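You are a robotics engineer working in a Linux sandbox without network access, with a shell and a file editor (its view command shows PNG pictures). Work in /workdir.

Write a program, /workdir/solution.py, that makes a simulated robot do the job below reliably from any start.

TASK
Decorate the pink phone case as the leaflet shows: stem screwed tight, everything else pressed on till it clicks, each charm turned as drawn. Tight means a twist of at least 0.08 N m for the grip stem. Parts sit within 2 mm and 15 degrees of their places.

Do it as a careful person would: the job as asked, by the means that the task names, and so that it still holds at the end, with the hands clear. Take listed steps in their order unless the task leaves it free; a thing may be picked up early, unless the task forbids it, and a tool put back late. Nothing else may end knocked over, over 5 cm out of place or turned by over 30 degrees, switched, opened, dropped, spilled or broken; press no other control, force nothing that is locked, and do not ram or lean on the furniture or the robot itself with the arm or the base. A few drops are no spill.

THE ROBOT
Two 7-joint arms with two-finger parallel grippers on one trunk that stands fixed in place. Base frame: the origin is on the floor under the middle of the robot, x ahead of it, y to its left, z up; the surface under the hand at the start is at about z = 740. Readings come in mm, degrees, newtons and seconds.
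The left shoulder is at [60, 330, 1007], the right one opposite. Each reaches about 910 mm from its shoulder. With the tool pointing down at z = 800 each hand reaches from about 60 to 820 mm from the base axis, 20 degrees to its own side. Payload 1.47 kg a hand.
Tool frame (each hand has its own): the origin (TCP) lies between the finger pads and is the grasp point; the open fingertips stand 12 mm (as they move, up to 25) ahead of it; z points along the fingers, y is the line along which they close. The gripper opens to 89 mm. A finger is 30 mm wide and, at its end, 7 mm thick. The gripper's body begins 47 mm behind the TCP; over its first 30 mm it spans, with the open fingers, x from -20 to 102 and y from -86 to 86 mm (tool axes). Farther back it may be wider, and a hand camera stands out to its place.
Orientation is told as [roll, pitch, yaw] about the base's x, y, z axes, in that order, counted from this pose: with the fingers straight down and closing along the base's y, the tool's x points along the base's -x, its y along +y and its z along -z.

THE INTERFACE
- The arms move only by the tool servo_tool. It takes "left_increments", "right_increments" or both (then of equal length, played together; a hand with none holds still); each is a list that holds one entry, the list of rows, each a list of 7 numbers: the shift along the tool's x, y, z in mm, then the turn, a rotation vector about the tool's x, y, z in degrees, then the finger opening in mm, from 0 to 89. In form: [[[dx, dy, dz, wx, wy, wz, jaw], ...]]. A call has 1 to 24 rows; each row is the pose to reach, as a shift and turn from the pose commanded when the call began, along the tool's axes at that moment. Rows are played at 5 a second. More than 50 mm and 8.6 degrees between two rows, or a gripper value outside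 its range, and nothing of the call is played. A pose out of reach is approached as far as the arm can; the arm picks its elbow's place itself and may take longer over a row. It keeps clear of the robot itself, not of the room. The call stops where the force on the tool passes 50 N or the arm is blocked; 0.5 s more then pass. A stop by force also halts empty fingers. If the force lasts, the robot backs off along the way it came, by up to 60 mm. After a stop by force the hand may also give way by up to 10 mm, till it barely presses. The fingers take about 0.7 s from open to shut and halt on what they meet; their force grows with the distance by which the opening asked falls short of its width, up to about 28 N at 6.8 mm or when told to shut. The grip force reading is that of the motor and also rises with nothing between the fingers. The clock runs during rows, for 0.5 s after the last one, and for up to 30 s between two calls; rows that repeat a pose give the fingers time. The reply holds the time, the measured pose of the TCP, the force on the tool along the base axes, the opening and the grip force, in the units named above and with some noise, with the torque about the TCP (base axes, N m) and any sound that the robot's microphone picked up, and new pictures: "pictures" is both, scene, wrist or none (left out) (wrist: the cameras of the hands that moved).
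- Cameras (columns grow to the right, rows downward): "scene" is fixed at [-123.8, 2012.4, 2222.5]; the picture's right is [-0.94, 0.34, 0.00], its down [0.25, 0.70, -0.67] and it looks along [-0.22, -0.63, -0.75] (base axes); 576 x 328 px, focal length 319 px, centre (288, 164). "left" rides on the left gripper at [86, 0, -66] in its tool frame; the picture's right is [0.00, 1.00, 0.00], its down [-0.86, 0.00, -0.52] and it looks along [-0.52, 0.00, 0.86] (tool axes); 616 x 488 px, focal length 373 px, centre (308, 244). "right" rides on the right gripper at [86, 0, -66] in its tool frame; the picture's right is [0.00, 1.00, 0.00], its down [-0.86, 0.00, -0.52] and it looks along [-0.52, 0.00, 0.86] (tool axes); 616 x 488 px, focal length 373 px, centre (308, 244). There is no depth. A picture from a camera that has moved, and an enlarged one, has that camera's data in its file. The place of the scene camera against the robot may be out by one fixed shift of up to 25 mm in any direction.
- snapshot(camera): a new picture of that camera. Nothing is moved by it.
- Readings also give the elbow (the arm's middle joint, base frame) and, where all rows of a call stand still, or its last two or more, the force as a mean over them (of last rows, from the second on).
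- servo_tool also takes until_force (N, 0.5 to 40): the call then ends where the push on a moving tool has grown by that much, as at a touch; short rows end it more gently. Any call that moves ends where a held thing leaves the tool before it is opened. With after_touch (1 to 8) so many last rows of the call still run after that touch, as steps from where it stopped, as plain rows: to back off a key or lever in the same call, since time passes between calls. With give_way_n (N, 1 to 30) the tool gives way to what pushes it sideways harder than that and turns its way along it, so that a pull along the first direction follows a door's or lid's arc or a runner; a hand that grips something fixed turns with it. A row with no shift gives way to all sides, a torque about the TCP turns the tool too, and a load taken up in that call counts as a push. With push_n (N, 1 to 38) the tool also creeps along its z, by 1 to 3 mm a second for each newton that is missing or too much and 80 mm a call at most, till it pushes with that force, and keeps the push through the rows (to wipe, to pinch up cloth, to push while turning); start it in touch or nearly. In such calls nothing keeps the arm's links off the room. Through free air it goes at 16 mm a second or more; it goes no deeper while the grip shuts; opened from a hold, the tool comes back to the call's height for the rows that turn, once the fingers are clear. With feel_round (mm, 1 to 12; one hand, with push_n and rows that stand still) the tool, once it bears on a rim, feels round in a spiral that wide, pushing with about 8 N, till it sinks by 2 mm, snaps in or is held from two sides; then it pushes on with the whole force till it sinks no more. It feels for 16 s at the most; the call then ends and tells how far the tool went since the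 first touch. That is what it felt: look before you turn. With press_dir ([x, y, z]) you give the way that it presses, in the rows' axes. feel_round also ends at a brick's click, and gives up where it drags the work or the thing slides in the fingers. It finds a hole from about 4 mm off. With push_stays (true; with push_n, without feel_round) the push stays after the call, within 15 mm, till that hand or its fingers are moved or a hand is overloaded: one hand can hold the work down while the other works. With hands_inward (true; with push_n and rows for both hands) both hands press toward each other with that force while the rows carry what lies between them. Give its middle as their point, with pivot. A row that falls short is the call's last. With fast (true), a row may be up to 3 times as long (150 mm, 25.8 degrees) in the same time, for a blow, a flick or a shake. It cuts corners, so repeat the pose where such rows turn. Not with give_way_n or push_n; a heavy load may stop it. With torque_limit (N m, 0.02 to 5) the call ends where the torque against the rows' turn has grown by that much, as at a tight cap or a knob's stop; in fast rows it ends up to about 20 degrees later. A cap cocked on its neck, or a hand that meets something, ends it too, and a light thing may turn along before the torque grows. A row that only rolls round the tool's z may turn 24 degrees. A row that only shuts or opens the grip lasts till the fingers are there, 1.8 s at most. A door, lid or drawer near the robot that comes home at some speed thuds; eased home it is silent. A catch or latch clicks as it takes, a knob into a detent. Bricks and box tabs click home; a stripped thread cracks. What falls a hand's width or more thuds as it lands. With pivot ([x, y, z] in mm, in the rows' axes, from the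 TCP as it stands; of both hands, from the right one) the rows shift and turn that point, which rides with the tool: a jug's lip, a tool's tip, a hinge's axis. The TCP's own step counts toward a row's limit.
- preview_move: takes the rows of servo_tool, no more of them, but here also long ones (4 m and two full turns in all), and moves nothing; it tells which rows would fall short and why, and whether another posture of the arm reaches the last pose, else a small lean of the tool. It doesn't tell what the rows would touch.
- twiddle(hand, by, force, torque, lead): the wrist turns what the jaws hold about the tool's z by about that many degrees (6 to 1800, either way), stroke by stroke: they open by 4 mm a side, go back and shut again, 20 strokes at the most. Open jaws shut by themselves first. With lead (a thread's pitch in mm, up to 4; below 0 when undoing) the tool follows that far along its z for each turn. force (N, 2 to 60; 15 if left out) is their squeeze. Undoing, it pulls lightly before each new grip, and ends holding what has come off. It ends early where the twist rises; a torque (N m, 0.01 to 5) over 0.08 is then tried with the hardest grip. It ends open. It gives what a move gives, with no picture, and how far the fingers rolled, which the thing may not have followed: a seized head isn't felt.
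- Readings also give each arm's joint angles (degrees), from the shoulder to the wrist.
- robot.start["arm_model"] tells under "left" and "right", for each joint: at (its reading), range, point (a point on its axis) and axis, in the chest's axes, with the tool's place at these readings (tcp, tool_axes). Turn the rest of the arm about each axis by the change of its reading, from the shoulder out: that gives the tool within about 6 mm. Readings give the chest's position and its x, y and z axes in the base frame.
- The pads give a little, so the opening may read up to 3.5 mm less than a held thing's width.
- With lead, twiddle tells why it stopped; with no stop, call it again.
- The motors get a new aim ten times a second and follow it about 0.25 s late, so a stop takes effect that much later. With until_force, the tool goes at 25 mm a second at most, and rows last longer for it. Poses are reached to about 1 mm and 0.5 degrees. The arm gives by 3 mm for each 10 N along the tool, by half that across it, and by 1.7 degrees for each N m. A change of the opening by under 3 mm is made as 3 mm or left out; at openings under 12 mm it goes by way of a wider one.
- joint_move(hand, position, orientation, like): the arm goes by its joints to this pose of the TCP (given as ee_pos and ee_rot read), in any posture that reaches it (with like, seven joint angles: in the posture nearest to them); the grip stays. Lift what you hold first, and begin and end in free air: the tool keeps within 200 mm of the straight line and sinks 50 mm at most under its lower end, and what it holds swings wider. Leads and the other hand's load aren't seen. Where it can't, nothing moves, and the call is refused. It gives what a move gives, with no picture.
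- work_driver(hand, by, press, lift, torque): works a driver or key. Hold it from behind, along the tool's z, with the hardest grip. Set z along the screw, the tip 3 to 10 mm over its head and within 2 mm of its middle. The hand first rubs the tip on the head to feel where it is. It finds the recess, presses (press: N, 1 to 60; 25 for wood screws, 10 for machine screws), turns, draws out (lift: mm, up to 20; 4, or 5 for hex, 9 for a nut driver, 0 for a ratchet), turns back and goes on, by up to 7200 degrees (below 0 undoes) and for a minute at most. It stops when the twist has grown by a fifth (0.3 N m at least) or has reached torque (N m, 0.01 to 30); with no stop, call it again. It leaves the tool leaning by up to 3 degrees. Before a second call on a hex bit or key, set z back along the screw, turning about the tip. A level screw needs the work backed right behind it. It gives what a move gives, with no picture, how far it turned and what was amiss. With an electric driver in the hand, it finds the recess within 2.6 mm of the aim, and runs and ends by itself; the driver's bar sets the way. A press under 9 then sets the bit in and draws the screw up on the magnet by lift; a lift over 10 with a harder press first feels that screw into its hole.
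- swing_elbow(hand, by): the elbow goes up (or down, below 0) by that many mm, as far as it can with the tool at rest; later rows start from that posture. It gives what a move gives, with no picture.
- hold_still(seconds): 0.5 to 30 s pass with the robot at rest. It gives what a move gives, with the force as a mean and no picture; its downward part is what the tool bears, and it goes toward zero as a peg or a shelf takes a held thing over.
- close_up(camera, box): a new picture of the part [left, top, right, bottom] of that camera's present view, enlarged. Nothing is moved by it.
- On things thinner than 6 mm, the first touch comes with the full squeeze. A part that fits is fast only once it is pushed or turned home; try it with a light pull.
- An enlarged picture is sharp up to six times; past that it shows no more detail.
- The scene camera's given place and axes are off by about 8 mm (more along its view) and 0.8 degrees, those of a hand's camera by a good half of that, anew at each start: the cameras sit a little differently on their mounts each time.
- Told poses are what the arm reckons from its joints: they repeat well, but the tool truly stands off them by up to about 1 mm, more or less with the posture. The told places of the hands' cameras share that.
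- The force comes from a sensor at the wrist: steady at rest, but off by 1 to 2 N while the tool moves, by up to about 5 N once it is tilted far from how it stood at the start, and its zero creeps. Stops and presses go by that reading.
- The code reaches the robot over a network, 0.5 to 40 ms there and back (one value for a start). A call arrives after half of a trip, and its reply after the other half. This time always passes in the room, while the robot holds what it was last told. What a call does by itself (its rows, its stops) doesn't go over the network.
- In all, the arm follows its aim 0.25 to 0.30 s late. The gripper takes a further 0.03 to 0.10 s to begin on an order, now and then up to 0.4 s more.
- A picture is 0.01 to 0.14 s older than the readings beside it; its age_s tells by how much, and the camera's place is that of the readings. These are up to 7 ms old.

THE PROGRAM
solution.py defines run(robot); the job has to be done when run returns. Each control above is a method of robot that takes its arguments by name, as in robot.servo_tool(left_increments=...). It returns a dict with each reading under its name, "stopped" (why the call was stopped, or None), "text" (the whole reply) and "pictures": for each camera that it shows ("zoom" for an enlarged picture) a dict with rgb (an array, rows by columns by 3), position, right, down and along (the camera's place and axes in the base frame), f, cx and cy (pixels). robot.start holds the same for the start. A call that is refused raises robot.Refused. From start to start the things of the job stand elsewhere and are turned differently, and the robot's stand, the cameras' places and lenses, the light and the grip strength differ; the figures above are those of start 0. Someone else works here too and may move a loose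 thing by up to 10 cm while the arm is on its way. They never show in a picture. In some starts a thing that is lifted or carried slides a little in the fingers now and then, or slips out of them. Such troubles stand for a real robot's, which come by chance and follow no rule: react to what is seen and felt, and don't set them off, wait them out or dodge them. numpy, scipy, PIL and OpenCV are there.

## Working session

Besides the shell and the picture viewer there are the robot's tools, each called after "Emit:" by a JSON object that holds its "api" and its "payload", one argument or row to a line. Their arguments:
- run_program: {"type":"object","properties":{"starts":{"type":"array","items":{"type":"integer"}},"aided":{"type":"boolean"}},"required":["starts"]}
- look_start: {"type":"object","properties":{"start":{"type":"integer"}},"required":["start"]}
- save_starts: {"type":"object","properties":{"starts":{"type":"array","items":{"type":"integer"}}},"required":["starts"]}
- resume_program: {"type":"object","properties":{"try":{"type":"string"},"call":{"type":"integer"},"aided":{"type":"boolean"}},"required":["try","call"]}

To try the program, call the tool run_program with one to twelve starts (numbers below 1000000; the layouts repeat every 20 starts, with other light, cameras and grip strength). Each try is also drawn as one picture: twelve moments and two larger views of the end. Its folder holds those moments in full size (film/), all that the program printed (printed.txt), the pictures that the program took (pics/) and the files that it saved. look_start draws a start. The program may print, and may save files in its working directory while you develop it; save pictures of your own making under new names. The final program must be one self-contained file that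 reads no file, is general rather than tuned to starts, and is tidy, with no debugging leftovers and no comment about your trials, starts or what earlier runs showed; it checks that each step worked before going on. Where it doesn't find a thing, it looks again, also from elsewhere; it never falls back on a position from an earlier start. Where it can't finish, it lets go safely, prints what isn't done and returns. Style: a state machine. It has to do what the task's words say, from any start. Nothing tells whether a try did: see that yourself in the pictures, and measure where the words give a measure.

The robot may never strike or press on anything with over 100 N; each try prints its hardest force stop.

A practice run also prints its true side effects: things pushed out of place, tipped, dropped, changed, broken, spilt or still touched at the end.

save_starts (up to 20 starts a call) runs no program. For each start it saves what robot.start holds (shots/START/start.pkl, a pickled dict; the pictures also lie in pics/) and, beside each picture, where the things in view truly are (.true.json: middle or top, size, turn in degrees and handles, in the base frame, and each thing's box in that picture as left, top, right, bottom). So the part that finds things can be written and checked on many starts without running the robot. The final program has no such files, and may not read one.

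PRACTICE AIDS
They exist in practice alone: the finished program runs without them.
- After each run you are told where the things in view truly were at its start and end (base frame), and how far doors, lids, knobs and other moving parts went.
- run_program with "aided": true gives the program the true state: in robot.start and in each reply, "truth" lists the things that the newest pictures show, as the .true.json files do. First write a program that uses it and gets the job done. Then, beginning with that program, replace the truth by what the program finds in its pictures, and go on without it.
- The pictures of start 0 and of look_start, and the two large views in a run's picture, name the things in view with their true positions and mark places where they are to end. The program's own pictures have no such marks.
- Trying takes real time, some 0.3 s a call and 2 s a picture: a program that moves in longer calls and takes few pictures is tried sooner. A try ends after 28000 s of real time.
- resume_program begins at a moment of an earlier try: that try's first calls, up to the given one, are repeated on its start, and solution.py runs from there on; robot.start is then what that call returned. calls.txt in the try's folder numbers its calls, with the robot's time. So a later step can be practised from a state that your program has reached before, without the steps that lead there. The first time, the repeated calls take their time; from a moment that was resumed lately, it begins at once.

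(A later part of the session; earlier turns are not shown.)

```bash
cd /workdir && cat src/50_fit.py src/60_bench.py
```

```text
# ---------------------------------------------------------------- finding a part's pose in pictures

def ramp(x, width):
    return np.clip(x / width, -1, 1)


def evidence(part, colours):
    """For each pixel: 1 where it has the part's colour, 0.5 if washed out by glare, 0 in doubt, -1 where it has not."""
    hue, saturation, value = np.moveaxis(cv2.cvtColor(colours + 0.008, cv2.COLOR_RGB2HSV), -1, 0)
    if part.colour is None:
        pale = ramp(0.24 - saturation, 0.05)
        bright = max(np.percentile(np.where(pale > 0, value, 0), 99), 0.4)
        return np.minimum(pale, ramp(value / bright - 0.4, 0.08)).astype(np.float32)
    middle, spread, least = part.colour
    stray = np.abs(wrap(hue - middle))
    golden = (hue - 27) / 10 + (saturation - 0.43) / 0.2
    rich = ramp(saturation - least, 0.05)
    if part.name == "guard":
        rich = np.minimum(rich, ramp(golden - 1.1, 0.3))
    wood = (np.abs(hue - 25) < 11) & (saturation > 0.3) & (golden < 0.9)
    pink = (np.abs(hue - 340) < 10) & (np.abs(saturation - 0.39) < 0.11)
    grey = (saturation < 0.16) & (value < 0.55)
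    foreign = (stray > spread + (50 if middle > 100 else 12)) & ((saturation > 0.25) | (value < 0.55))
    doubt = ~(wood | pink | grey | foreign)
    washed = doubt & (stray < 0.7 * spread) & (saturation > 0.55 * least)
    return np.maximum(np.minimum(ramp(spread - stray, 3.0), rich), doubt + 0.5 * washed - 1.0).astype(np.float32)


class Sight:
    """A view, prepared for one part that is expected near a point."""

    def __init__(self, view, part, near):
        self.view, self.scale = view, view.scale(near)
        self.step = max(0.1, 0.8 / self.scale)
        self.colours = view.colours(max(0.7, 0.1 * self.scale))
        self.grain = np.median(np.linalg.norm(np.diff(self.colours[::4], axis=1), axis=2)) * 2 * self.step * self.scale
        self.evidence = evidence(part, view.colours(max(0.7, 0.16 * self.scale)))
        radius = part.shape.radius * self.scale
        self.blobs = [self.pick_blob(self.evidence > least, view.project(near), radius) for least in (0.7, 0.2, -0.3)]
        self.blob = self.blobs[0] if len(self.blobs[0]) > 60 * self.scale ** 2 else self.blobs[1]
        slope = np.hypot(*(np.linalg.norm(cv2.Sobel(self.colours, -1, *way), axis=2) for way in ((1, 0), (0, 1))))
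        self.lines = self.contrast(slope * self.step * self.scale / 4, self.colours) > 1.6

    def contrast(self, change, colours):
        """A change of colour over two steps, as a multiple of what shading and grain would give."""
        return change / np.hypot(0.02 * np.linalg.norm(colours, axis=2), 2.2 * self.grain + 0.002)

    def pick_blob(self, mask, expected, radius):
        """The pixels of the patch in the mask that is largest and nearest."""
        mask = cv2.morphologyEx(mask.astype(np.uint8), cv2.MORPH_OPEN, np.ones((int(0.35 * self.scale) * 2 + 1,) * 2))
        joined = cv2.morphologyEx(mask, cv2.MORPH_CLOSE, np.ones((int(0.6 * self.scale) * 2 + 1,) * 2))
        count, labels, stats, centres = cv2.connectedComponentsWithStats(joined)
        if count < 2:
            return np.zeros((0, 2), int)
        worth = np.sqrt(stats[1:, cv2.CC_STAT_AREA]) / (1 + (np.linalg.norm(centres[1:] - expected, axis=1) / radius) ** 2)
        return np.argwhere((labels == 1 + worth.argmax()) & (mask > 0))[:, ::-1]

    def tangent_planes(self, blob):
        """Outward normals of planes through the camera that touch the blob."""
        ways = polygon(1.0, 20)
        hull = cv2.convexHull(blob.astype(np.int32))[:, 0]
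        tips = hull[(hull @ ways.T).argmax(0)]
        normals = unit(np.cross(self.view.rays(tips + ways[:, ::-1] * [-1, 1]), self.view.rays(tips)))
        return normals[self.view.shows(tips, 3)]

    def match(self, shape, pose, reach):
        """For each visible edge point: its place, the way across, how far off the picture's edge is, and its weight."""
        points, across, lengths, outer = shape.visible(pose.inverse(self.view.camera.p))
        points, across = pose(points), across @ pose.R.T
        keep = self.view.shows(self.view.project(points), 3)
        points, across, lengths, outer = points[keep], across[keep], lengths[keep], outer[keep]
        if not keep.any():
            return points, across, lengths, lengths, lengths, outer
        step = self.step
        offsets = step * np.arange(-int(reach / step) - 4, int(reach / step) + 5)
        grid = points[:, None] + offsets[:, None] * across[:, None]
        along = 0.25 * unit(np.cross(across, points - self.view.camera.p))[:, None]
        colours = (self.view.sample(self.colours, grid + along) + self.view.sample(self.colours, grid - along)) / 2
        belief = self.view.sample(self.evidence, grid)
        change = np.linalg.norm(colours[:, 4:-2] - colours[:, 2:-4], axis=2)
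        before, peak, after = change[:, :-2], change[:, 1:-1], change[:, 2:]
        contrast = self.contrast(peak, colours[:, 4:-4])
        support = contrast ** 2 / (contrast ** 2 + 1) * ((peak >= before) & (peak >= after))
        border = 0.5 + 0.25 * (belief[:, :-8] - belief[:, 8:])
        support *= np.where(outer[:, None], np.minimum(1, 0.1 + 1.2 * border), 0.75 + 0.25 * np.minimum(belief[:, :-8], belief[:, 8:]))
        best = (support + 0.2 * np.tanh(contrast / 8) * (support > 0) - 0.25 * (offsets[4:-4] / reach) ** 2).argmax(1)
        before, peak, after, support = (a[np.arange(len(best)), best] for a in (before, peak, after, support))
        finer = np.clip(0.5 * (after - before) / np.maximum(2 * peak - before - after, 1e-6), -0.5, 0.5)
        return points, across, offsets[4:-4][best] + step * finer, support, lengths, outer

    def mismatch(self, shape, pose):
        """Areas in mm2: of the blob that the shape leaves out plus the background that it covers, and of the shape."""
        cell = 1.0 * self.scale
        size = (self.view.size / cell).astype(int)
        inside, blob = np.zeros((2, size[1], size[0]), bool)
        for image, pixels in ((inside, self.view.project(pose(shape.bulk))), (blob, self.blob)):
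            columns, rows = ((pixels[self.view.shows(pixels)] + 0.5) * size / self.view.size).astype(int).T
            image[rows, columns] = True
        belief = cv2.resize(self.evidence, tuple(size), interpolation=cv2.INTER_AREA)
        return (blob & ~inside & (belief > 0.5)).sum() + (inside & (belief < -0.9)).sum() * 0.5, inside.sum()

    def unexplained(self, shape, pose):
        """The area in mm2 of lines in the picture that lie on the shape, away from all its edges."""
        canvas = np.zeros(self.lines.shape, np.uint8)
        cv2.fillConvexPoly(canvas, cv2.convexHull(self.view.project(pose(shape.corners)).astype(np.int32)), 1)
        for pixel in self.view.project(pose(shape.visible(pose.inverse(self.view.camera.p))[0])).astype(int):
            cv2.circle(canvas, pixel.tolist(), int(1.1 * self.scale), 0, -1)
        return (self.lines & (canvas > 0) & (self.evidence > -0.3)).sum() / self.scale ** 2


class Fit:
    """A pose of a part, drawn onto the edges of the sights and scored.
    A prior is a pose, the axes in which it is held, and its spreads: three turns and three shifts."""

    def __init__(self, part, sights, pose, prior=None, reaches=(2.0, 1.5, 1.0, 0.7, 0.5, 0.4, 0.4)):
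        self.pose, self.slack = pose, np.zeros((len(sights), 3))
        for reach in reaches:
            self.refine(part.shape, sights, reach, prior)
        self.score = found = length = wrong = area = 0.0
        for sight, slack in zip(sights, self.slack):
            _, _, offsets, support, lengths, outer = sight.match(part.shape, self.pose.shifted(slack), 0.4)
            support = support / (1 + (offsets / 0.4) ** 4)
            amiss, covered = sight.mismatch(part.shape, self.pose.shifted(slack))
            self.score += lengths @ (support - 0.35) - 0.5 * amiss - 10 * slack @ slack
            self.score -= 2 * sight.unexplained(part.shape, self.pose.shifted(slack))
            found, length, wrong, area = found + lengths @ (support * outer), length + lengths @ outer, wrong + amiss, area + covered
        self.outline, self.amiss = found / max(length, 1), wrong / max(area, 1)
        self.good = self.outline > 0.62 and self.amiss < 0.2

    def refine(self, shape, sights, reach, prior):
        size = 6 + self.slack.size
        normal = np.diag([30.0] * 3 + [0.3] * 3 + [1 / 0.3 ** 2 if len(sights) > 1 else 1e6] * self.slack.size)
        right = -normal @ np.r_[np.zeros(6), self.slack.ravel()]
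        for k, sight in enumerate(sights):
            points, across, offsets, support, lengths, outer = sight.match(shape, self.pose.shifted(self.slack[k]), reach)
            weights = support * lengths * np.where(outer, 1, 0.5) / (1 + (2 * offsets / reach) ** 2) / 0.3 ** 2
            rows = np.zeros((len(points), size))
            rows[:, :3], rows[:, 3:6], rows[:, 6 + 3 * k:9 + 3 * k] = np.cross(points - self.pose.p, across), across, across
            normal += rows.T * weights @ rows
            right += rows.T @ (weights * offsets)
        if prior:
            expected, axes, spreads = prior
            for at, miss, spread in ((slice(0, 3), np.radians(turn_of(expected.R @ self.pose.R.T)), np.radians(spreads[:3])),
                                     (slice(3, 6), expected.p - self.pose.p, np.array(spreads[3:]))):
                stiffness = axes / spread ** 2 @ axes.T
                normal[at, at] += stiffness
                right[at] += stiffness @ miss
        step = np.linalg.solve(normal, right)
        self.pose = Pose(turn(np.degrees(step[:3])) @ self.pose.R, self.pose.p + step[3:6])
        self.slack += step[6:].reshape(-1, 3)


def postures(part):
    """Turns of a part that cover all the ways in which it can lie, and the tilt of each."""
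    axes = [(tilt, swing(UP, spin(way) @ turn([tilt, 0, 0]) @ UP)) for tilt in (0, 12, 25, 40, 57, 74, 90, 107, 125, 143, 162, 180)
            for way in np.arange(0, 360, 360 / max(1, round(30 * math.sin(math.radians(tilt)))))]
    spins = np.array([spin(angle) for angle in np.arange(0, 360 / part.symmetry, 6)] if part.symmetry else [np.eye(3)])
    return np.vstack([R @ spins for _, R in axes]), np.repeat([tilt for tilt, _ in axes], len(spins))


def guesses(part, sights, blobs):
    """Poses whose hulls suit the blobs: the best few for each class of tilt."""
    planes = [sight.tangent_planes(blob) for sight, blob in zip(sights, blobs)]
    normals = np.vstack(planes)
    if min(map(len, planes)) < 8:
        return []
    levels = np.concatenate([plane @ sight.view.camera.p for plane, sight in zip(planes, sights)])
    turns, tilts = postures(part)
    room = levels - np.array([(normal @ turns @ part.shape.corners.T).max(1) for normal in normals]).T
    weights = np.ones_like(room)
    for _ in range(3):
        normal = np.einsum("ak,ki,kj->aij", weights, normals, normals, optimize=True) + 1e-9 * np.eye(3)
        places = np.linalg.solve(normal, (weights * room @ normals)[..., None])[..., 0]
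        misses = room - places @ normals.T
        weights = 1 / (1 + (misses / 0.7) ** 2)
    costs = np.log1p((misses / 0.7) ** 2).mean(1)
    poses = []
    for low, high in ((0, 0), (1, 60), (61, 110), (111, 179), (180, 180)):
        left = np.where((tilts >= low) & (tilts <= high), costs, np.inf)
        for _ in range(2):
            k = left.argmin()
            if left[k] < costs.min() + 0.45:
                poses.append(Pose(turns[k], places[k]))
            left[np.einsum("aij,ij->a", turns, turns[k]) > 1 + 2 * math.cos(math.radians(28))] = np.inf
    return poses


def locate(part, sights):
    """The best fit of a part to two or more sights, or None."""
    sights = [sight for sight in sights if len(sight.blob) > 30 * sight.scale ** 2]
    if len(sights) < 2:
        return None
    fits = []
    for blobs in zip(*(sight.blobs for sight in sights)):
        if min(map(len, blobs)) > 100:
            fits += [Fit(part, sights, pose) for pose in guesses(part, sights, blobs)]
    return max(fits, key=lambda fit: fit.score + 4 * (fit.pose.tilt < 45), default=None)


# ---------------------------------------------------------------- what stands on the table

JIG_SIZE, JIG_HEIGHT = np.array([120.0, 204.0]), 16.0
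TRAY_SIZE, TRAY_HEIGHT = np.array([90.0, 140.0]), 12.0
LEAFLET_DEPTH, LEAFLET_HEIGHT = 185.0, 265.0


class Block:
    """A convex obstacle round some points: twelve walls, the first two along the axes given, and a top."""

    def __init__(self, points, axes=np.eye(3), slope=None):
        self.normals = np.vstack([np.c_[polygon(1.0, 12, heading(axes[:, 0])), np.zeros(12)], UP, UP if slope is None else slope])
        self.levels = (np.asarray(points) @ self.normals.T).max(0)

    @classmethod
    def box(cls, pose, size):
        return cls(pose(np.array([(1, 1, 0), (-1, 1, 0), (-1, -1, 0), (1, -1, 0)]) * [*size, 0] / 2), pose.R)

    @classmethod
    def post(cls, top, radius):
        return cls(top + np.c_[polygon(radius, 12), np.zeros(12)])

    def distance(self, points):
        return (points @ self.normals.T - self.levels).max(-1)


def finger_free(view):
    """Where in a whole picture the wide-open fingers are sure not to be."""
    rows, columns = np.indices(view.rgb.shape[:2])
    return (rows < view.centre[1] + 0.13 * view.f) | (np.abs(columns - view.centre[0]) < 0.28 * view.f)


def paper_outlines(view, table):
    """The outlines of large white sheets."""
    _, saturation, value = np.moveaxis(cv2.cvtColor(view.colours(0.8), cv2.COLOR_RGB2HSV), -1, 0)
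    white = cv2.morphologyEx(((saturation < 0.22) & (value > 0.45)).astype(np.uint8), cv2.MORPH_CLOSE, np.ones((5, 5)))
    return [outline for outline in outlines(white)[:6]
            if cv2.contourArea(view.on_level(cv2.convexHull(outline)[:, 0], table)[:, :2].astype(np.float32)) > 4000]


def leaflet_block(view, outline, table):
    """The leaning leaflet behind the straight foot of this outline, or None."""
    points = view.on_level(outline[view.shows(outline, 3)], table)
    points = points[np.linalg.norm(points - view.camera.p, axis=1) < 900]
    best = (0, None, None)
    for yaw in np.arange(-45, 45, 0.5):
        depths = points @ spin(yaw)[:, 0]
        if len(depths) > 40:
            foot = np.percentile(depths, 4)
            best = max(best, ((np.abs(depths - foot) < 2.5).sum(), yaw, foot), key=lambda line: line[0])
    count, yaw, foot = best
    if count < 40:
        return None
    axes = spin(yaw)
    span = (points @ axes)[np.abs(points @ axes[:, 0] - foot) < 4, 1]
    corners = [(foot - 6 + depth, side, table + height) for side in (span.min() - 5, span.max() + 5)
               for depth, height in ((0, 0), (LEAFLET_DEPTH, LEAFLET_HEIGHT), (LEAFLET_DEPTH + 30, 0))]
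    return Block(corners @ axes.T, axes, axes @ unit([-LEAFLET_HEIGHT, 0, LEAFLET_DEPTH]))


def patches(view, part, table):
    """Patches of the part's colour that lie off the papers: (place, ray to it, area in mm2, mean evidence)."""
    belief = evidence(part, view.colours(0.7))
    mask = (belief > 0.2).astype(np.uint8)
    for outline in paper_outlines(view, table):
        cv2.fillConvexPoly(mask, cv2.convexHull(outline), 0)
    count, labels, stats, centres = cv2.connectedComponentsWithStats(cv2.morphologyEx(mask, cv2.MORPH_OPEN, np.ones((2, 2))))
    found = []
    for k in np.flatnonzero(stats[1:, cv2.CC_STAT_AREA] > 20) + 1:
        place = view.on_level(centres[k] - 0.5, table + 12)
        area = stats[k, cv2.CC_STAT_AREA] / view.scale(place) ** 2 / np.linalg.norm(view.rays(centres[k]))
        if np.linalg.norm(place - view.camera.p) < 750 and place[0] > 120:
            found.append((place, unit(place - view.camera.p), area, belief[labels == k].mean()))
    return found


class Bench:
    """What is known of the table: the case, the fixed obstacles, and where the parts are or may be."""

    def __init__(self, case, parts):
        self.case, self.parts = case, parts
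        self.leaflets, self.trays, self.spares = [], [], []
        self.spots = {part: [] for part in parts}
        self.poses, self.seated = {}, []

    @property
    def table(self):
        return self.case.p[2] - CASE_ABOVE_TABLE

    def see_leaflets(self, views):
        blocks = [leaflet_block(view, outline, self.table) for view in views for outline in paper_outlines(view, self.table)]
        self.leaflets = [block for block in blocks if block]

    def see_trays(self, views):
        level = self.table + TRAY_HEIGHT
        grid = np.moveaxis(np.mgrid[150:950:2.0, -650:650:2.0, level:level + 1][..., 0], 0, -1)
        dark, seen = np.zeros((2, *grid.shape[:2]))
        for view in views:
            _, saturation, value = np.moveaxis(cv2.cvtColor(view.colours(0.8), cv2.COLOR_RGB2HSV), -1, 0)
            shown = view.shows(view.project(grid)) * view.sample(finger_free(view).astype(np.float32), grid)
            dark += shown * view.sample(((value < 0.5) & (saturation < 0.28)).astype(np.float32), grid)
            seen += shown
        self.trays = []
        for outline in outlines(dark > 0.55 * seen + 0.01)[:12]:
            centre, size, yaw = cv2.minAreaRect(grid[outline[:, 1], outline[:, 0], :2].astype(np.float32))
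            if np.abs(sorted(size) / TRAY_SIZE - 1).max() < 0.25:
                self.trays.append(Block.box(Pose(spin(yaw), [*centre, level]), size))

    def likely_spots(self, views, part):
        """The places in these views where the part may lie, the likeliest first."""
        groups = []
        for view in views:
            for patch in patches(view, part, self.table):
                group = next((group for group in groups if np.linalg.norm(group[0][0] - patch[0]) < 16), None)
                if group is None:
                    groups.append([patch])
                else:
                    group.append(patch)
        rated = []
        for group in groups:
            places, rays, areas, beliefs = map(np.array, zip(*group))
            pulls = np.eye(3) - 0.97 * rays[:, None] * rays[..., None]
            place = np.linalg.solve(pulls.sum(0), np.einsum("aij,aj->i", pulls, places))
            odd = np.abs(np.log(areas / (1.25 * part.footprint))).min()
            if odd < 1.3:
                rated.append((odd - beliefs.max() - 0.1 * min(len(group), 3) + np.linalg.norm(place - self.case.p) / 600, place))
        return [place for _, place in sorted(rated, key=lambda pair: pair[0])]

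    def see_all(self, views):
        self.see_leaflets(views)
        self.see_trays(views)
        self.spots = {part: self.likely_spots(views, part) for part in self.parts}
        white = self.spots[self.parts[0]]
        self.spares = [place for place in white[1:] if any(tray.distance(place - 30 * UP) < 8 for tray in self.trays)]

    def seat(self, part):
        return Pose(self.case.R, self.case(part.seat))

    def near_seat(self, part, pose, sideways, above):
        miss = pose.p - self.case(part.seat)
        return pose.tilt < 15 and math.hypot(*miss[:2]) < sideways and miss[2] < above

    def twist(self, part, pose):
        """By how many degrees the part is turned otherwise than drawn."""
        return abs(wrap(heading(pose.R[:, 0]) - heading(self.case.R[:, 0]), 360 / part.symmetry)) if part.symmetry else 0.0

    def free_spots(self, part):
        """Points on the table in front of the case with room for the part, the roomiest first."""
        blocks = self.blocks(without=part)[1:]
        spots = [self.case.p + (x, y, -CASE_ABOVE_TABLE) for x in (-150, -180) for y in range(-120, 121, 40)]
        rated = [(min(45, *(block.distance(spot) for block in blocks)) - 0.03 * abs(spot[1]), spot) for spot in spots]
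        return [spot for room, spot in sorted(rated, key=lambda pair: -pair[0]) if room > part.span + 8]

    def blocks(self, without=None):
        """All obstacles but one part."""
        blocks = [Block.box(Pose(np.eye(3), [0, 0, self.table]), (9000, 9000)), Block.box(self.case, CASE_SIZE),
                  Block.box(self.case.raised(JIG_HEIGHT - CASE_ABOVE_TABLE), JIG_SIZE), *self.trays, *self.leaflets]
        blocks += [Block.post(place + 9 * UP, 11) for place in self.spares]
        for part in self.parts:
            pose = self.seat(part) if part in self.seated else self.poses.get(part)
            if part is not without and pose:
                blocks += [Block(pose(corners), pose.R) for corners in part.shape.pieces]
            elif part is not without and self.spots[part]:
                blocks.append(Block.post(self.spots[part][0] + (part.height + 2) * UP, part.span + 1))
        return blocks
```

```bash
cd /workdir && cat src/70_plan.py
```

```text
# ---------------------------------------------------------------- choosing grips and ways

PICK_MARGIN = 4.0
RELEASE_MARGIN = 2.5
PITCHES = (0, -5, 5, -10, 10, -16, 16, -23, 23, -30, 30)
DEPTHS = (1.5, 0.8, 0.0, -1.0)
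HAND_BODY = np.array([(x, y, z) for xs, ys, z in (((-28, 40, 110), (-94, 0, 94), -39), ((122,), (-30, 30), -45),
                                                  ((-68,), (-50, 50), -90), ((-60, 60), (-60, 60), -200))
                      for x in xs for y in ys], float)


@functools.lru_cache(maxsize=256)
def hand_points(narrow, wide):
    """Points round the hand, in tool axes, while its opening goes from narrow to wide."""
    tip, half = fingertip(narrow), wide / 2
    profile = [(narrow / 2, tip), (half + 2, tip), (half + 7, tip), (half + 9.5, tip - 3.5), (half + 12, tip - 7),
               (half + 14, tip - 11), (half + 20, tip - 20), (half + 32, tip - 38)]
    return np.vstack([[(x, side * y, z) for x in np.linspace(-15, 15, 7) for y, z in profile for side in (-1, 1)], HAND_BODY])


class Room:
    """Tells how far points stay from a set of blocks; height counts double, as it is known better."""

    def __init__(self, blocks):
        double = np.array([1.0] * 12 + [2.0, 2.0])
        self.normals = np.vstack([block.normals * double[:, None] for block in blocks]).T
        self.levels = np.concatenate([block.levels * double for block in blocks])

    def __call__(self, points):
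        return (points @ self.normals - self.levels).reshape(len(points), -1, 14).max(2).min()


class Grip:
    """A way to hold a part: the tool's pose in the part's frame, the width between the pads, how much less
    that may turn out to be, and the opening with which the fingers come."""

    def __init__(self, tool, width, give, opening):
        self.tool, self.width, self.give, self.opening = tool, width, give, opening
        self.from_below = tool.R[2, 2] > 0
        self.picking = tool(hand_points(width, opening))
        self.placing = tool(hand_points(width, width + 2 * RELEASE_MARGIN))


def contacts(part, closing):
    """Pads that close along this heading: the point between them, their distance, and how far their contacts are askew."""
    axes = spin(closing)
    across, along = (part.shape.pieces[0] @ axes)[:, :2].T
    near, far = along[across < across.min() + 0.4], along[across > across.max() - 0.4]
    middle = axes @ [(across.min() + across.max()) / 2, (near.mean() + far.mean()) / 2, part.waist]
    return middle, np.ptp(across), max(0, near.min() - far.max(), far.min() - near.max())


def head_grips(part, pitches=PITCHES, depths=DEPTHS, rough=False):
    """The ways to hold a part's head from above as (cost, grip), the surest first.
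    Rough ones close along any heading, and may turn the part."""
    closings = [(2.5 * (part.name == "heart") * k, closing, 2.0) for k, closing in enumerate(part.grips)]
    if rough and part.symmetry:
        closings += [(2 + 0.5 * contacts(part, closing)[2], closing, 4.0) for closing in range(0, 180, 6)
                     if closing < 360 / part.symmetry]
    choices = sorted((cost + 0.12 * abs(pitch) + 0.012 * shift ** 2 + 0.9 * (1.5 - depth), closing + flip, pitch, shift, depth, give)
                     for cost, closing, give in closings for flip in ((0, 180) if part.symmetry % 2 else (0,))
                     for pitch in pitches for shift in (0, -3, 3, -7, 7, -10, 10) for depth in depths)
    for cost, closing, pitch, shift, depth, give in choices:
        middle, width, _ = contacts(part, closing)
        R = tool_axes(closing - 90, pitch)
        yield cost, Grip(Pose(R, middle - R @ [shift, 0, fingertip(width) - depth]), width, give, width + 2 * PICK_MARGIN)


def stub_grips(part):
    """The ways to hold a part from below as (cost, grip). Round parts are held crosswise to their head's grip."""
    width, level = part.stub
    closings = (0,) if part.name == "guard" else range(0, 360 // part.symmetry, 15) if part.symmetry else (90,)
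    for shift in (0, -4, 4, -8, 8, -11, 11):
        for closing in closings:
            R = spin(closing - 90)
            tool = Pose(R, R @ [-shift, 0, level - 0.3 - fingertip(width)])
            yield 0.012 * shift ** 2, Grip(tool, width, 2.5, width + (3.6 if part.name == "guard" else 6))


class Plan:
    """A hand, its grip, the part's poses where it is taken and where it is brought, and the state that follows there."""

    def __init__(self, hand, grip, source, target, then):
        self.hand, self.grip, self.source, self.target, self.then = hand, grip, source, target, then
        self.retries = 0


def sites(hand, room, grip, points, poses):
    """The poses of a part at which the hand can hold it, each as (cost, winding of the last joint, pose)."""
    found = []
    for pose in poses:
        clearance = room(pose(points))
        tool = pose @ grip.tool
        if clearance > 1.0 and hand.reaches(tool) and hand.reaches(tool.raised(45)):
            length, winding, _ = hand.posture(tool)
            strain = 0.004 * max(0, length - 450) + 0.02 * max(0, abs(winding - 180) - 125)
            found.append((0.4 * max(0, 5 - clearance) ** 2 + strain, winding, pose))
    return found


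def plan_move(room, grips, sources, targets, then, limit=14.0):
    """The best plan that takes a part from one of the sources to one of a hand's targets, or None."""
    best = None
    for cost, grip in grips:
        if cost > limit:
            break
        for hand, poses in targets.items():
            picks = sites(hand, room, grip, grip.picking, sources)
            puts = sites(hand, room, grip, grip.placing, poses) if picks else []
            for pick_cost, wound, pick in picks:
                for put_cost, unwound, put in puts:
                    total = cost + pick_cost + put_cost + 0.003 * abs(wound - unwound)
                    if total < limit:
                        limit, best = total, Plan(hand, grip, pick, put, then)
    return best


def plan_nudge(hands, room, part, pose, preferred):
    """A hand and the two poses between which a side of its shut fingers pushes against the top of the part, or None."""
    body, fingers = pose(part.shape.bulk), hand_points(0, 0)
    level = body[:, 2].max() - 2.8
    crest, height = body[body[:, 2] > level], level - body[:, 2].min()
    choices = []
    for veer in (0, 15, -15, 180, 45, -45, 90, -90, 135, -135):
        way = spin(preferred + veer)[:, 0]
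        behind = crest.mean(0) + way * (((crest - crest.mean(0)) @ way).min() - 3)
        blocked = room(body[::7] + 0.6 * height * way + 2.5 * UP) < 0
        for flip in (0, 180):
            for lean in (0, -10, 10, -20, 20):
                R = tool_axes(preferred + veer + flip, lean)
                edge = R @ [math.copysign(15, way @ R[:, 0]), 0, fingertip(0)]
                start = Pose(R, [*behind[:2], level] - edge)
                end = start.shifted((0.5 * height + 7) * way)
                if min(room(start(fingers)), room(end(fingers))) > 1:
                    choices += [(abs(wrap(veer, 180)) / 20 + 2 * (abs(veer) > 90) + abs(lean) / 10 + 5 * blocked
                                 + hand.posture(start)[0] / 500, hand, start, end)
                                for hand in hands if hand.reaches(start.raised(30)) and hand.reaches(end)]
    return min(choices, key=lambda choice: choice[0])[1:] if choices else None


def route(hand, room, goal, load):
    """The lowest way up, across and down to the goal that keeps the hand and its load clear, or None.
    A load is carried gently."""
    here = hand.command
    points = np.vstack([hand_points(min(hand.gap, hand.jaw, 40), max(hand.gap, hand.jaw)), *load])
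    for lift in (0, 10, 20, 35, 50, 70, 100, 140, 190, 250, 320):
        level = min(here.p[2], goal.p[2]) + lift
        corners = [here, *(pose.raised(max(level - pose.p[2], 0)) for pose in (here, goal)), goal]
        across = hand.path(corners[1], corners[2], 8)
        if all(room(pose(points)) > 20 and hand.posture(pose)[0] < ARM_LENGTH for pose in across):
            legs = [hand.path(a, b, 12 if load else step) for a, b, step in zip(corners, corners[1:], (20, 36, 20))
                    if np.linalg.norm(a.p - b.p) > 1 or b is corners[2]]
            return [pose for leg in legs for pose in leg + leg[-1:]]
    return None
```

```bash
cd /workdir && cat src/80_job.py
```

```text
# ---------------------------------------------------------------- the job

HOVER = 30.0
HANDOVER_HEIGHT = 150.0
TRIES_PER_PART = 24
STEM_PITCH = 1.25
STEM_TORQUE = 0.14


class Job:
    """The state machine. Each state is a method that returns the next one; Trouble leads to recover."""

    def __init__(self, robot):
        self.robot, self.sounds, latest = robot, set(), dict(robot.start)
        self.hands = [Hand(robot, side, latest, self.sounds) for side in ("left", "right")]
        self.parts = leaflet_parts()
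        self.bench = self.hand = self.part = self.plan = None
        self.tries, self.firm, self.doubted = 0, False, set()

    def run(self):
        state = self.survey
        while state:
            try:
                state = state()
            except (Trouble, self.robot.Refused) as trouble:
                print(f"{self.part.name if self.part else 'case'}: {trouble}")
                state = self.recover

    @property
    def home(self):
        """Whether the part at hand has clicked or been found firm."""
        return self.firm or "snap" in self.sounds

    # ---- moving about

    def other(self, hand):
        return self.hands[hand is self.hands[0]]

    def room(self):
        return Room(self.bench.blocks(without=self.part if any(hand.held for hand in self.hands) else None))

    def can_stand(self, hand, room, pose):
        return hand.reaches(pose) and room(pose(hand_points(40, WIDE_OPEN))) > 25

    def travel(self, hand, goal):
        """Brings the hand to the goal, clear of all things on the table."""
        hand.parked = False
        hand.raise_elbow()
        way = route(hand, self.room(), goal, [hand.held(self.part.shape.corners)] if hand.held else [])
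        stopped = hand.follow(way) if way else "there is no free way"
        if stopped:
            raise Trouble(stopped)
        hand.settle(goal, 1.5)
        if np.linalg.norm(hand.pose.p - goal.p) > 6:
            raise Trouble("the hand fell short of its goal")

    def park(self, hand):
        if not hand.parked:
            place = np.array([340, hand.sign * 400, TABLE_HEIGHT + 280])
            pose = Pose(tool_axes(heading(place - hand.shoulder) + np.clip(hand.winding(hand.pose), 100, 260)), place)
            hand.jaw = WIDE_OPEN
            try:
                self.travel(hand, pose)
            finally:
                if hand.pose.p[2] > TABLE_HEIGHT + 220:
                    hand.straighten(pose)
            hand.parked = True

    def go(self, hand, goal):
        """Makes this hand the one at work and brings it to the goal, after the other has made way."""
        self.park(self.other(hand))
        self.hand = hand
        self.travel(hand, goal)

    # ---- getting to know the bench

    def survey(self):
        pictures = []
        for x, y, z, lean in ((340, 190, 360, 0), (430, 130, 380, -12), (250, 130, 380, 6), (380, 330, 400, -6)):
            for hand in self.hands:
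                hand.straighten(Pose(tool_axes(0, lean), [x, hand.sign * y, TABLE_HEIGHT + z]))
                pictures.append((hand, hand.look()))
            case = next(filter(None, (spot_case(view) for _, view in pictures)), None)
            if case and len(pictures) >= 4:
                break
        else:
            raise Trouble("it is nowhere to be seen")
        self.bench = Bench(case, self.parts)
        for hand, view in pictures:
            view.gains = np.float32(white_balance(view, case))
        self.bench.see_leaflets([view for _, view in pictures])
        for hand in self.hands:
            self.calibrate(hand)
        for hand, view in pictures:
            view.camera, view.gains = view.tool @ hand.mount, np.float32(hand.gains)
        self.bench.see_all([view for _, view in pictures])
        return self.choose

    def calibrate(self, hand):
        """Finds how the hand's camera sits on its mount, from the case's holes seen from several sides."""
        case, sightings, error = self.bench.case, [], None
        for yaw, lean, offset, distance in ((20, 0, (0, -40), 230), (20, 15, (0, 50), 200), (90, 0, (0, 0), 180),
                                            (90, -12, (-30, 0), 230), (160, 0, (0, 0), 220), (160, 15, (-50, 0), 200)):
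            pose = hand.viewpoint(case.p + (*offset, 0), tool_axes(hand.sign * yaw, lean), distance)
            poses = (pose.shifted(back * unit((hand.shoulder - pose.p) * [1, 1, 0])) for back in range(0, 120, 10))
            pose = next((pose for pose in poses if self.can_stand(hand, self.room(), pose)), None)
            if pose:
                self.go(hand, pose)
                view = hand.look()
                holes = spot_holes(view, spot_case(view) or case, 13)
                if len(holes) >= 4:
                    sightings.append((view, holes))
                    hand.mount, case, error = calibrate(sightings, case)
        if len(sightings) < 4 or error > 0.5:
            raise Trouble(f"the {hand.side} camera could not be calibrated")
        hand.case = self.bench.case = case
        hand.gains = np.median([white_balance(view, case) for view, _ in sightings], axis=0)

    def see_case(self, hand, aim):
        """Brings the case's pose up to date from its free holes; those near the aim count most."""
        view, case = hand.look(), hand.case
        holes = spot_holes(view, case, 5, [name for name in HOLES if name not in (part.name for part in self.bench.seated)])
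        if holes:
            places = np.array([case(place) for place, _ in holes])
            shifts = view.on_level([pixel for _, pixel in holes], case.p[2]) - places
            spreads = 0.1 + np.linalg.norm(places - aim, axis=1, keepdims=True) / 150

            def residuals(x):
                return np.r_[((np.cross(UP, places - aim) * math.radians(x[2]) + (x[0], x[1], 0) - shifts) / spreads).ravel(), x[2] / 0.4]

            x = least_squares(residuals, np.zeros(3), loss="soft_l1").x
            hand.case = Pose(spin(x[2]) @ case.R, aim + (x[0], x[1], 0) + spin(x[2]) @ (case.p - aim))
        self.bench.case = hand.case

    # ---- finding a part

    def choose(self):
        if "pop" in self.sounds:
            self.doubt_neighbours()
        self.part = next((part for part in self.parts if part not in self.bench.seated), None)
        self.tries, self.firm = 0, False
        self.sounds.clear()
        return self.find if self.part else self.finish

    def doubt_neighbours(self):
        """Something has come loose: puts the pressed-on parts near the last one back on the list."""
        bench = self.bench
        for part in bench.seated[1:]:
            if np.linalg.norm(part.seat - self.part.seat) < 55 and part not in self.doubted:
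                self.doubted.add(part)
                bench.seated.remove(part)
                bench.poses[part], bench.spots[part] = bench.seat(part), [bench.seat(part)(part.shape.middle)]

    def find(self):
        part, bench = self.part, self.bench
        self.tries += 1
        if self.tries > TRIES_PER_PART:
            return self.finish
        for attempt in range(4):
            if attempt:
                self.search(attempt)
            for spot in bench.spots[part][:attempt + 1]:
                pose = self.inspect(spot)
                if pose:
                    bench.poses[part], bench.spots[part] = pose, [pose(part.shape.middle)]
                    return self.decide
        raise Trouble("it is nowhere to be seen")

    def search(self, attempt):
        """Takes new pictures of the table, first round the part's last place, then all over."""
        bench, part = self.bench, self.part
        bench.poses.pop(part, None)
        last = [(spot + (x, y, 0), 0) for spot in bench.spots[part][:1] for x, y in ((-60, -70), (30, 70))]
        grid = [(bench.case.p + (x, y, 0), 0 if attempt == 2 else 70) for y in (280, 0, -280) for x in (-130, 110)]
        views = []
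        for point, yaw in last if attempt == 1 and last else grid:
            hand = min(self.hands, key=lambda hand: np.linalg.norm(hand.shoulder - point) - 120 * (hand is self.hand))
            yaw = heading(point - hand.shoulder) + hand.sign * (35 + yaw)
            poses = (hand.viewpoint(point, tool_axes(yaw, lean), 370, -8) for lean in (15, 5, -5, -15, -25))
            pose = next((pose for pose in poses if self.can_stand(hand, self.room(), pose)), None)
            if pose:
                hand.jaw = WIDE_OPEN
                self.go(hand, pose)
                views.append(hand.look())
        bench.spots[part] = bench.likely_spots(views, part)

    def viewpoints(self, spot, avoid):
        """A hand and two poses from which its camera sees the spot from left and right, at a yaw not yet used."""
        room, choices = self.room(), []
        for hand in self.hands:
            for winding in range(30, 331, 20):
                yaw = heading(spot - hand.shoulder) + winding
                for lean in (6, -6, -18, -30):
                    poses = [hand.viewpoint(spot, tool_axes(yaw, lean), 175, -12, right) for right in (-20, 20)]
                    if all(abs(wrap(yaw - used)) > 55 for used in avoid) and all(self.can_stand(hand, room, pose) for pose in poses):
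                        cost = np.linalg.norm(hand.shoulder - spot) - 4 * lean + 0.5 * abs(winding - hand.winding(hand.pose))
                        choices.append((cost, hand, yaw, sorted(poses, key=lambda pose: np.linalg.norm(pose.p - hand.pose.p))))
                        break
        return min(choices, key=lambda choice: choice[0])[1:] if choices else (None, None, [])

    def inspect(self, spot):
        """The part's pose, if close pictures show it at this spot."""
        part, sights, yaws, fit = self.part, [], [], None
        for _ in range(2):
            hand, yaw, poses = self.viewpoints(spot, yaws)
            yaws.append(yaw)
            for pose in poses:
                hand.jaw = WIDE_OPEN
                self.go(hand, pose)
                sight = Sight(hand.look_at(spot, part.shape.radius + 14), part, spot)
                if len(sight.blob) < 30 * sight.scale ** 2 and not sights:
                    return None
                if not sights:
                    spot = sight.view.on_level(sight.blob.mean(0), spot[2])
                sights.append(sight)
            fit = locate(part, sights)
            if not poses or not fit or fit.outline < 0.45 or (fit.good and fit.pose.tilt < 50):
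                break
        return fit.pose if fit and fit.good else None

    # ---- deciding how to take it

    def decide(self):
        part, bench = self.part, self.bench
        pose = bench.poses[part]
        if bench.near_seat(part, pose, 4.5, 2.5) and bench.twist(part, pose) < 11:
            if self.home:
                return self.accept
            if part in self.doubted:
                return self.tamp
        for way in (UP, -UP):
            if angle_between(pose.R[:, 2], way) < 5:
                pose = Pose(swing(pose.R[:, 2], way) @ pose.R, pose.p)
        sources = part.twins(pose, 5)
        self.plan = (self.plan_onward(self.hands, sources, PITCHES, DEPTHS) if pose.tilt < 65
                     else self.plan_turnover(sources) if pose.tilt > 115 else None)
        if not self.plan:
            return self.nudge
        in_place = self.plan.then == self.gauge and bench.near_seat(part, pose, 4.5, part.reach + 2)
        return self.reseat if in_place and (self.home or self.tries % 4) else self.pick

    def rests(self, upside_down=False):
        """Poses in which the part may be put down on the table."""
        part = self.part
        R, level = (TOOL_DOWN, part.height) if upside_down else (np.eye(3), -part.shape.corners[:, 2].min())
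        return [Pose(spin(yaw) @ R, spot + level * UP) for spot in self.bench.free_spots(part)[:2] for yaw in range(0, 360, 30)]

    def plan_onward(self, hands, sources, pitches, depths):
        """A plan that brings an upright part to its seat, or else to a place on the table where it is easier to take."""
        part, bench = self.part, self.bench
        room, seats, rests = Room(bench.blocks(without=part)), part.twins(bench.seat(part)), self.rests()
        sure = head_grips(part, (0,) if part.name == "stem" else pitches, depths)
        return (plan_move(room, sure, sources, dict.fromkeys(hands, seats), self.gauge)
                or plan_move(room, head_grips(part, pitches, depths, rough=True), sources, dict.fromkeys(hands, rests), self.set_down))

    def plan_turnover(self, sources):
        """A plan that takes an overturned part from below and holds it out to the other hand."""
        part, bench = self.part, self.bench
        station = [max(bench.case.p[0] - 130, 410), bench.case.p[1] / 2, bench.table + HANDOVER_HEIGHT]
        offers = {hand: [Pose(swing(UP, [0, -hand.sign, 0]) @ spin(roll), station) for roll in range(0, 360, 30)]
                  for hand in self.hands}
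        return plan_move(Room(bench.blocks(without=part)), stub_grips(part), sources, offers, self.hand_over)

    def nudge(self):
        """Tips over a part that lies on its side, or shifts one that cannot be taken where it is."""
        part, bench = self.part, self.bench
        pose = bench.poses[part]
        way = -pose.R[:, 2] if 15 < pose.tilt < 165 else bench.case.p - (150, 0, 0) - pose.p
        push = plan_nudge(self.hands, Room(bench.blocks(without=part)), part, pose, heading(way) + 180 * (self.tries // 5))
        if not push:
            raise Trouble("there is no way to take it")
        hand, start, end = push
        hand.jaw = 0
        self.go(hand, start.raised(HOVER))
        if hand.move(start, 5, until_force=4):
            raise Trouble("the fingers met something on the way")
        hand.settle(start)
        hand.move(end, 2, until_force=4)
        hand.move(hand.command.shifted(0.3 * (start.p - end.p)).raised(HOVER), 5)
        bench.spots[part] = [bench.spots[part][0] + 0.6 * (end.p - start.p)]
        return self.find

    # ---- taking and carrying it

    def approach(self):
        hand, grip = self.plan.hand, self.plan.grip
        tool = self.plan.source @ grip.tool
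        hand.jaw = grip.opening
        self.go(hand, tool.shifted(-HOVER * tool.R[:, 2]))
        self.grasp(self.plan, np.eye(3))

    def grasp(self, plan, axes):
        """Looks at the part once more, goes in and closes. Its place along the last of the axes is taken as known."""
        part, hand, grip = self.part, plan.hand, plan.grip
        middle = plan.source(part.shape.middle)
        sight = Sight(hand.look_at(middle, part.shape.radius + 8), part, middle)
        fit = Fit(part, [sight], plan.source, (plan.source, axes, (0.5, 0.5, 3, 3, 3, 0.05)))
        if fit.outline < 0.5 or fit.amiss > 0.35:
            raise Trouble("it is no longer where it was")
        source = Pose(plan.source.R, fit.pose.p)
        tool = source @ grip.tool
        along = tool.R[:, 2]
        near = tool.shifted(-4 * grip.from_below * along)
        if hand.move(near, 6, until_force=6):
            raise Trouble("the fingers met something on the way")
        hand.settle(near)
        if grip.from_below and hand.touch(tool.shifted(2.5 * along)):
            source = source.shifted(along * (along @ (hand.pose.p - tool.p)))
        hand.set_jaw(0)
        if not -grip.give < hand.gap - grip.width < 2:
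            raise Trouble("the fingers did not close on it as planned")
        hand.held, hand.held_gap = hand.pose.inverse @ source, hand.gap

    def pick(self):
        self.approach()
        return self.carry

    def carry(self):
        hand, plan = self.hand, self.plan
        self.bench.poses.pop(self.part, None)
        stopped = hand.move(hand.command.raised(12), 4, until_force=6)
        if stopped:
            raise Trouble(stopped)
        self.firm = False
        self.sounds.discard("snap")
        self.go(hand, (plan.target @ plan.grip.tool).raised(HOVER + self.part.shape.radius / 2))
        return plan.then

    def hand_over(self):
        """The other hand takes the part by its head, which leaves it upright in the fingers."""
        giver, taker = self.hand, self.other(self.hand)
        plan = self.plan_onward([taker], self.part.twins(giver.pose @ giver.held, 180), (0,), DEPTHS[1:])
        if not plan:
            raise Trouble("the other hand cannot take it")
        tool = plan.source @ plan.grip.tool
        taker.jaw, leaving = plan.grip.opening, taker
        try:
            self.travel(taker, tool.shifted(-3 * HOVER * tool.R[:, 2]))
            taker.move(tool.shifted(-HOVER * tool.R[:, 2]), 15)
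            self.grasp(plan, plan.source.R)
            self.hand, self.plan, leaving = taker, plan, giver
        finally:
            leaving.let_go(6)
            leaving.withdraw(80, 0)
        self.park(giver)
        return self.carry

    def put_aside(self):
        hand, grip = self.hand, self.plan.grip
        places = sites(hand, self.room(), grip, grip.placing, self.rests(grip.from_below))
        if not places:
            raise Trouble("there is no place to put it down")
        self.plan = Plan(hand, grip, None, min(places, key=lambda place: place[0])[2], self.set_down)
        return self.carry

    def set_down(self):
        hand = self.hand
        self.lower(self.plan.target @ hand.held.inverse)
        self.bench.spots[self.part] = [(hand.pose @ hand.held)(self.part.shape.middle)]
        hand.let_go(RELEASE_MARGIN)
        hand.withdraw()
        return self.find

    # ---- fitting it

    def aim(self):
        """The part's seat, turned as planned, and as the hand last saw the case."""
        seat = Pose(self.hand.case.R, self.hand.case(self.part.seat))
        if not self.part.symmetry:
            return Pose(self.plan.target.R, seat.p)
        return max(self.part.twins(seat), key=lambda twin: twin.R[:, 0] @ self.plan.target.R[:, 0])

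    def see_stem(self):
        hand, stem = self.hand, self.parts[0]
        seat = Pose(hand.case.R, hand.case(stem.seat))
        fit = Fit(stem, [Sight(hand.look_at(seat.p + 10 * UP, 26), stem, seat.p)], seat, (seat, np.eye(3), (0.1, 0.1, 1, 3, 3, 0.05)))
        if fit.outline > 0.4:
            hand.case = hand.case.shifted((fit.pose.p - seat.p) * [1, 1, 0])

    def see_hold(self):
        """Finds how the part sits in the fingers; it can slide along them, and turn about their closing line."""
        part, hand = self.part, self.hand
        expected = hand.pose @ hand.held
        sight = Sight(hand.look_at(expected(part.shape.middle), part.shape.radius + 8), part, expected.p)
        axes = spin(heading(hand.pose.R[:, 1]) - 90)
        prior = expected, axes, (1.5, 5, 2, 5, 1, 0.05)
        fit = max((Fit(part, [sight], expected.shifted(shift * axes[:, 0]), prior) for shift in (0, -2.5, 2.5, -5, 5)),
                  key=lambda fit: fit.score)
        if fit.outline < 0.4:
            raise Trouble("it is not in the fingers as it should be")
        pitch = turn_of(fit.pose.R @ expected.R.T) @ axes[:, 1]
        hand.held = hand.pose.inverse @ Pose(turn(pitch * (abs(pitch) > 6) * axes[:, 1]) @ expected.R, fit.pose.p)

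    def line_up(self):
        """Looks at the seat and at the part in the fingers. Returns the tool's pose that would join them."""
        hand = self.hand
        if self.part.name == "disc":
            self.see_stem()
        else:
            self.see_case(hand, self.aim().p)
        self.see_hold()
        tool = self.aim() @ hand.held.inverse
        if self.room()(tool.raised(2)(hand_points(hand.gap, hand.gap + 3))) < 0:
            raise Trouble("it has slid too far in the fingers")
        return tool

    def lower(self, tool):
        """Lowers the held part toward this pose of the tool till it touches."""
        hand = self.hand
        stopped = hand.move(tool.raised(7), 8, until_force=6)
        if not stopped:
            hand.settle(tool.raised(7))
            hand.touch(tool.raised(-8))
        if not hand.holding:
            raise Trouble("it slipped out of the fingers")

    def height(self):
        """How far the held part is above its seat."""
        return (self.hand.pose @ self.hand.held).p[2] - self.aim().p[2]

    def gauge(self):
        """Touches down beside the seat, which tells how low the part hangs in the fingers."""
        hand, part = self.hand, self.part
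        beside = 5.5 * math.copysign(1, part.seat[0]) * hand.case.R[:, 0] + part.reach * UP
        self.lower(self.line_up().shifted(beside))
        hand.held = hand.pose.inverse @ (hand.pose @ hand.held).raised(part.reach - self.height())
        hand.move(hand.command.raised(10), 5)
        hand.move((self.aim() @ hand.held.inverse).raised(HOVER))
        return self.insert

    def insert(self):
        self.lower(self.line_up())
        return self.screw if self.part.name == "stem" else self.press_home

    def reseat(self):
        """Takes hold of a part that already sits in its seat, and turns it as drawn."""
        self.approach()
        hand = self.hand
        hand.move(Pose(self.aim().R, (hand.pose @ hand.held).p) @ hand.held.inverse, 2, until_force=8)
        return self.screw if self.part.name == "stem" else self.release if self.home else self.press_home

    def press_home(self):
        hand, entered = self.hand, self.part.reach - 1.6
        hand.press(6)
        if self.height() > entered:
            hand.push(10, feel_round=3)
        if self.height() > entered and not self.home:
            raise Trouble("it does not go into its seat")
        for force in (17, 25):
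            if not self.home:
                hand.press(force)
        return self.release

    def screw(self):
        hand = self.hand
        axis = hand.held.p
        for _ in range(2):
            hand.push(5, range(8, 97, 8), pivot=axis.tolist(), torque_limit=STEM_TORQUE)
        centre = hand.pose(axis)
        self.bench.spots[self.part] = [centre + self.part.shape.middle]
        hand.let_go(PICK_MARGIN)
        hand.settle(Pose(hand.command.R, [*centre[:2], hand.pose.p[2]]))
        for _ in range(4):
            reply = hand.note(self.robot.twiddle(hand=hand.side, by=360, force=20, torque=STEM_TORQUE, lead=STEM_PITCH))
            hand.relax()
            if "torque asked for" in reply["text"]:
                self.firm = True
                return self.release
        raise Trouble("it does not get tight")

    def release(self):
        self.hand.let_go(RELEASE_MARGIN)
        self.hand.withdraw()
        return self.check

    def check(self):
        part, hand, bench = self.part, self.hand, self.bench
        hand.set_jaw(WIDE_OPEN)
        self.see_case(hand, bench.seat(part).p)
        seat = bench.seat(part)
        bench.poses[part], bench.spots[part] = seat, [seat(part.shape.middle)]
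        sight = Sight(hand.look_at(seat.p, part.shape.radius + 10), part, seat.p)
        prior = seat, np.eye(3), (1, 1, 10, 3, 3, 0.05)
        fit = max((Fit(part, [sight], seat.shifted((x, y, 0)), prior) for x, y in [(0, 0), *polygon(2.5, 4)]), key=lambda fit: fit.score)
        if fit.outline < 0.5 or not bench.near_seat(part, fit.pose, 4, 1) or bench.twist(part, fit.pose) > 10:
            raise Trouble("it does not look as drawn")
        return self.accept if self.home else self.tamp

    def tamp(self):
        """Presses the part home with the shut fingertips."""
        part, bench = self.part, self.bench
        top, room = bench.seat(part).p + part.height * UP, Room(bench.blocks(without=part))
        choices = []
        for hand in self.hands:
            for lean in (0, -8, 8, -16, 16):
                for R in (tool_axes(yaw, lean) for yaw in range(0, 360, 15)):
                    pose = Pose(R, top - fingertip(0) * R[:, 2])
                    if hand.reaches(pose.raised(HOVER)):
                        detour = 2 * (hand is not self.hand) + 0.01 * angle_between(R[:, 0], hand.pose.R[:, 0])
                        choices.append((0.3 * abs(lean) + detour - min(room(pose(hand_points(0, 0))), 6), hand, pose))
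        _, hand, pose = min(choices, key=lambda choice: choice[0])
        hand.jaw = 0
        self.go(hand, pose.raised(HOVER))
        hand.move(pose.raised(6), 8, until_force=6)
        hand.settle(pose.raised(6))
        hand.touch(pose.raised(-4))
        hand.press(32)
        hand.withdraw()
        self.firm = part in self.doubted
        if not self.home:
            raise Trouble("it would not click home")
        return self.check

    def accept(self):
        self.bench.seated.append(self.part)
        return self.choose

    # ---- endings

    def recover(self):
        """Frees the hand. With the part still in the fingers, tries again or puts it aside; else looks afresh."""
        self.tries += 1
        hand = self.hand
        if self.tries > TRIES_PER_PART + 4:
            return self.finish
        if hand and not hand.parked:
            hand.relax()
            if hand.holding and not hand.withdraw(4, 20):
                self.plan.retries += 1
                return self.carry if self.plan.retries < 3 else self.put_aside
            if hand.held:
                self.bench.spots[self.part] = [np.array([*hand.pose.p[:2], self.bench.table + 15])]
            hand.let_go(RELEASE_MARGIN)
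            hand.withdraw()
        return self.find if self.part else self.survey

    def finish(self):
        for hand in self.hands if self.bench else ():
            try:
                if hand.holding:
                    hand.move(hand.command.raised(-250), 8, until_force=3)
                    hand.let_go(RELEASE_MARGIN)
                    hand.withdraw()
                self.park(hand)
            except (Trouble, self.robot.Refused) as trouble:
                print(f"parking: {trouble}")
        left = [part.name for part in self.parts if not self.bench or part not in self.bench.seated]
        print("Not done: " + ", ".join(left) if left else "The case is decorated.")
        return None


def run(robot):
    Job(robot).run()
```

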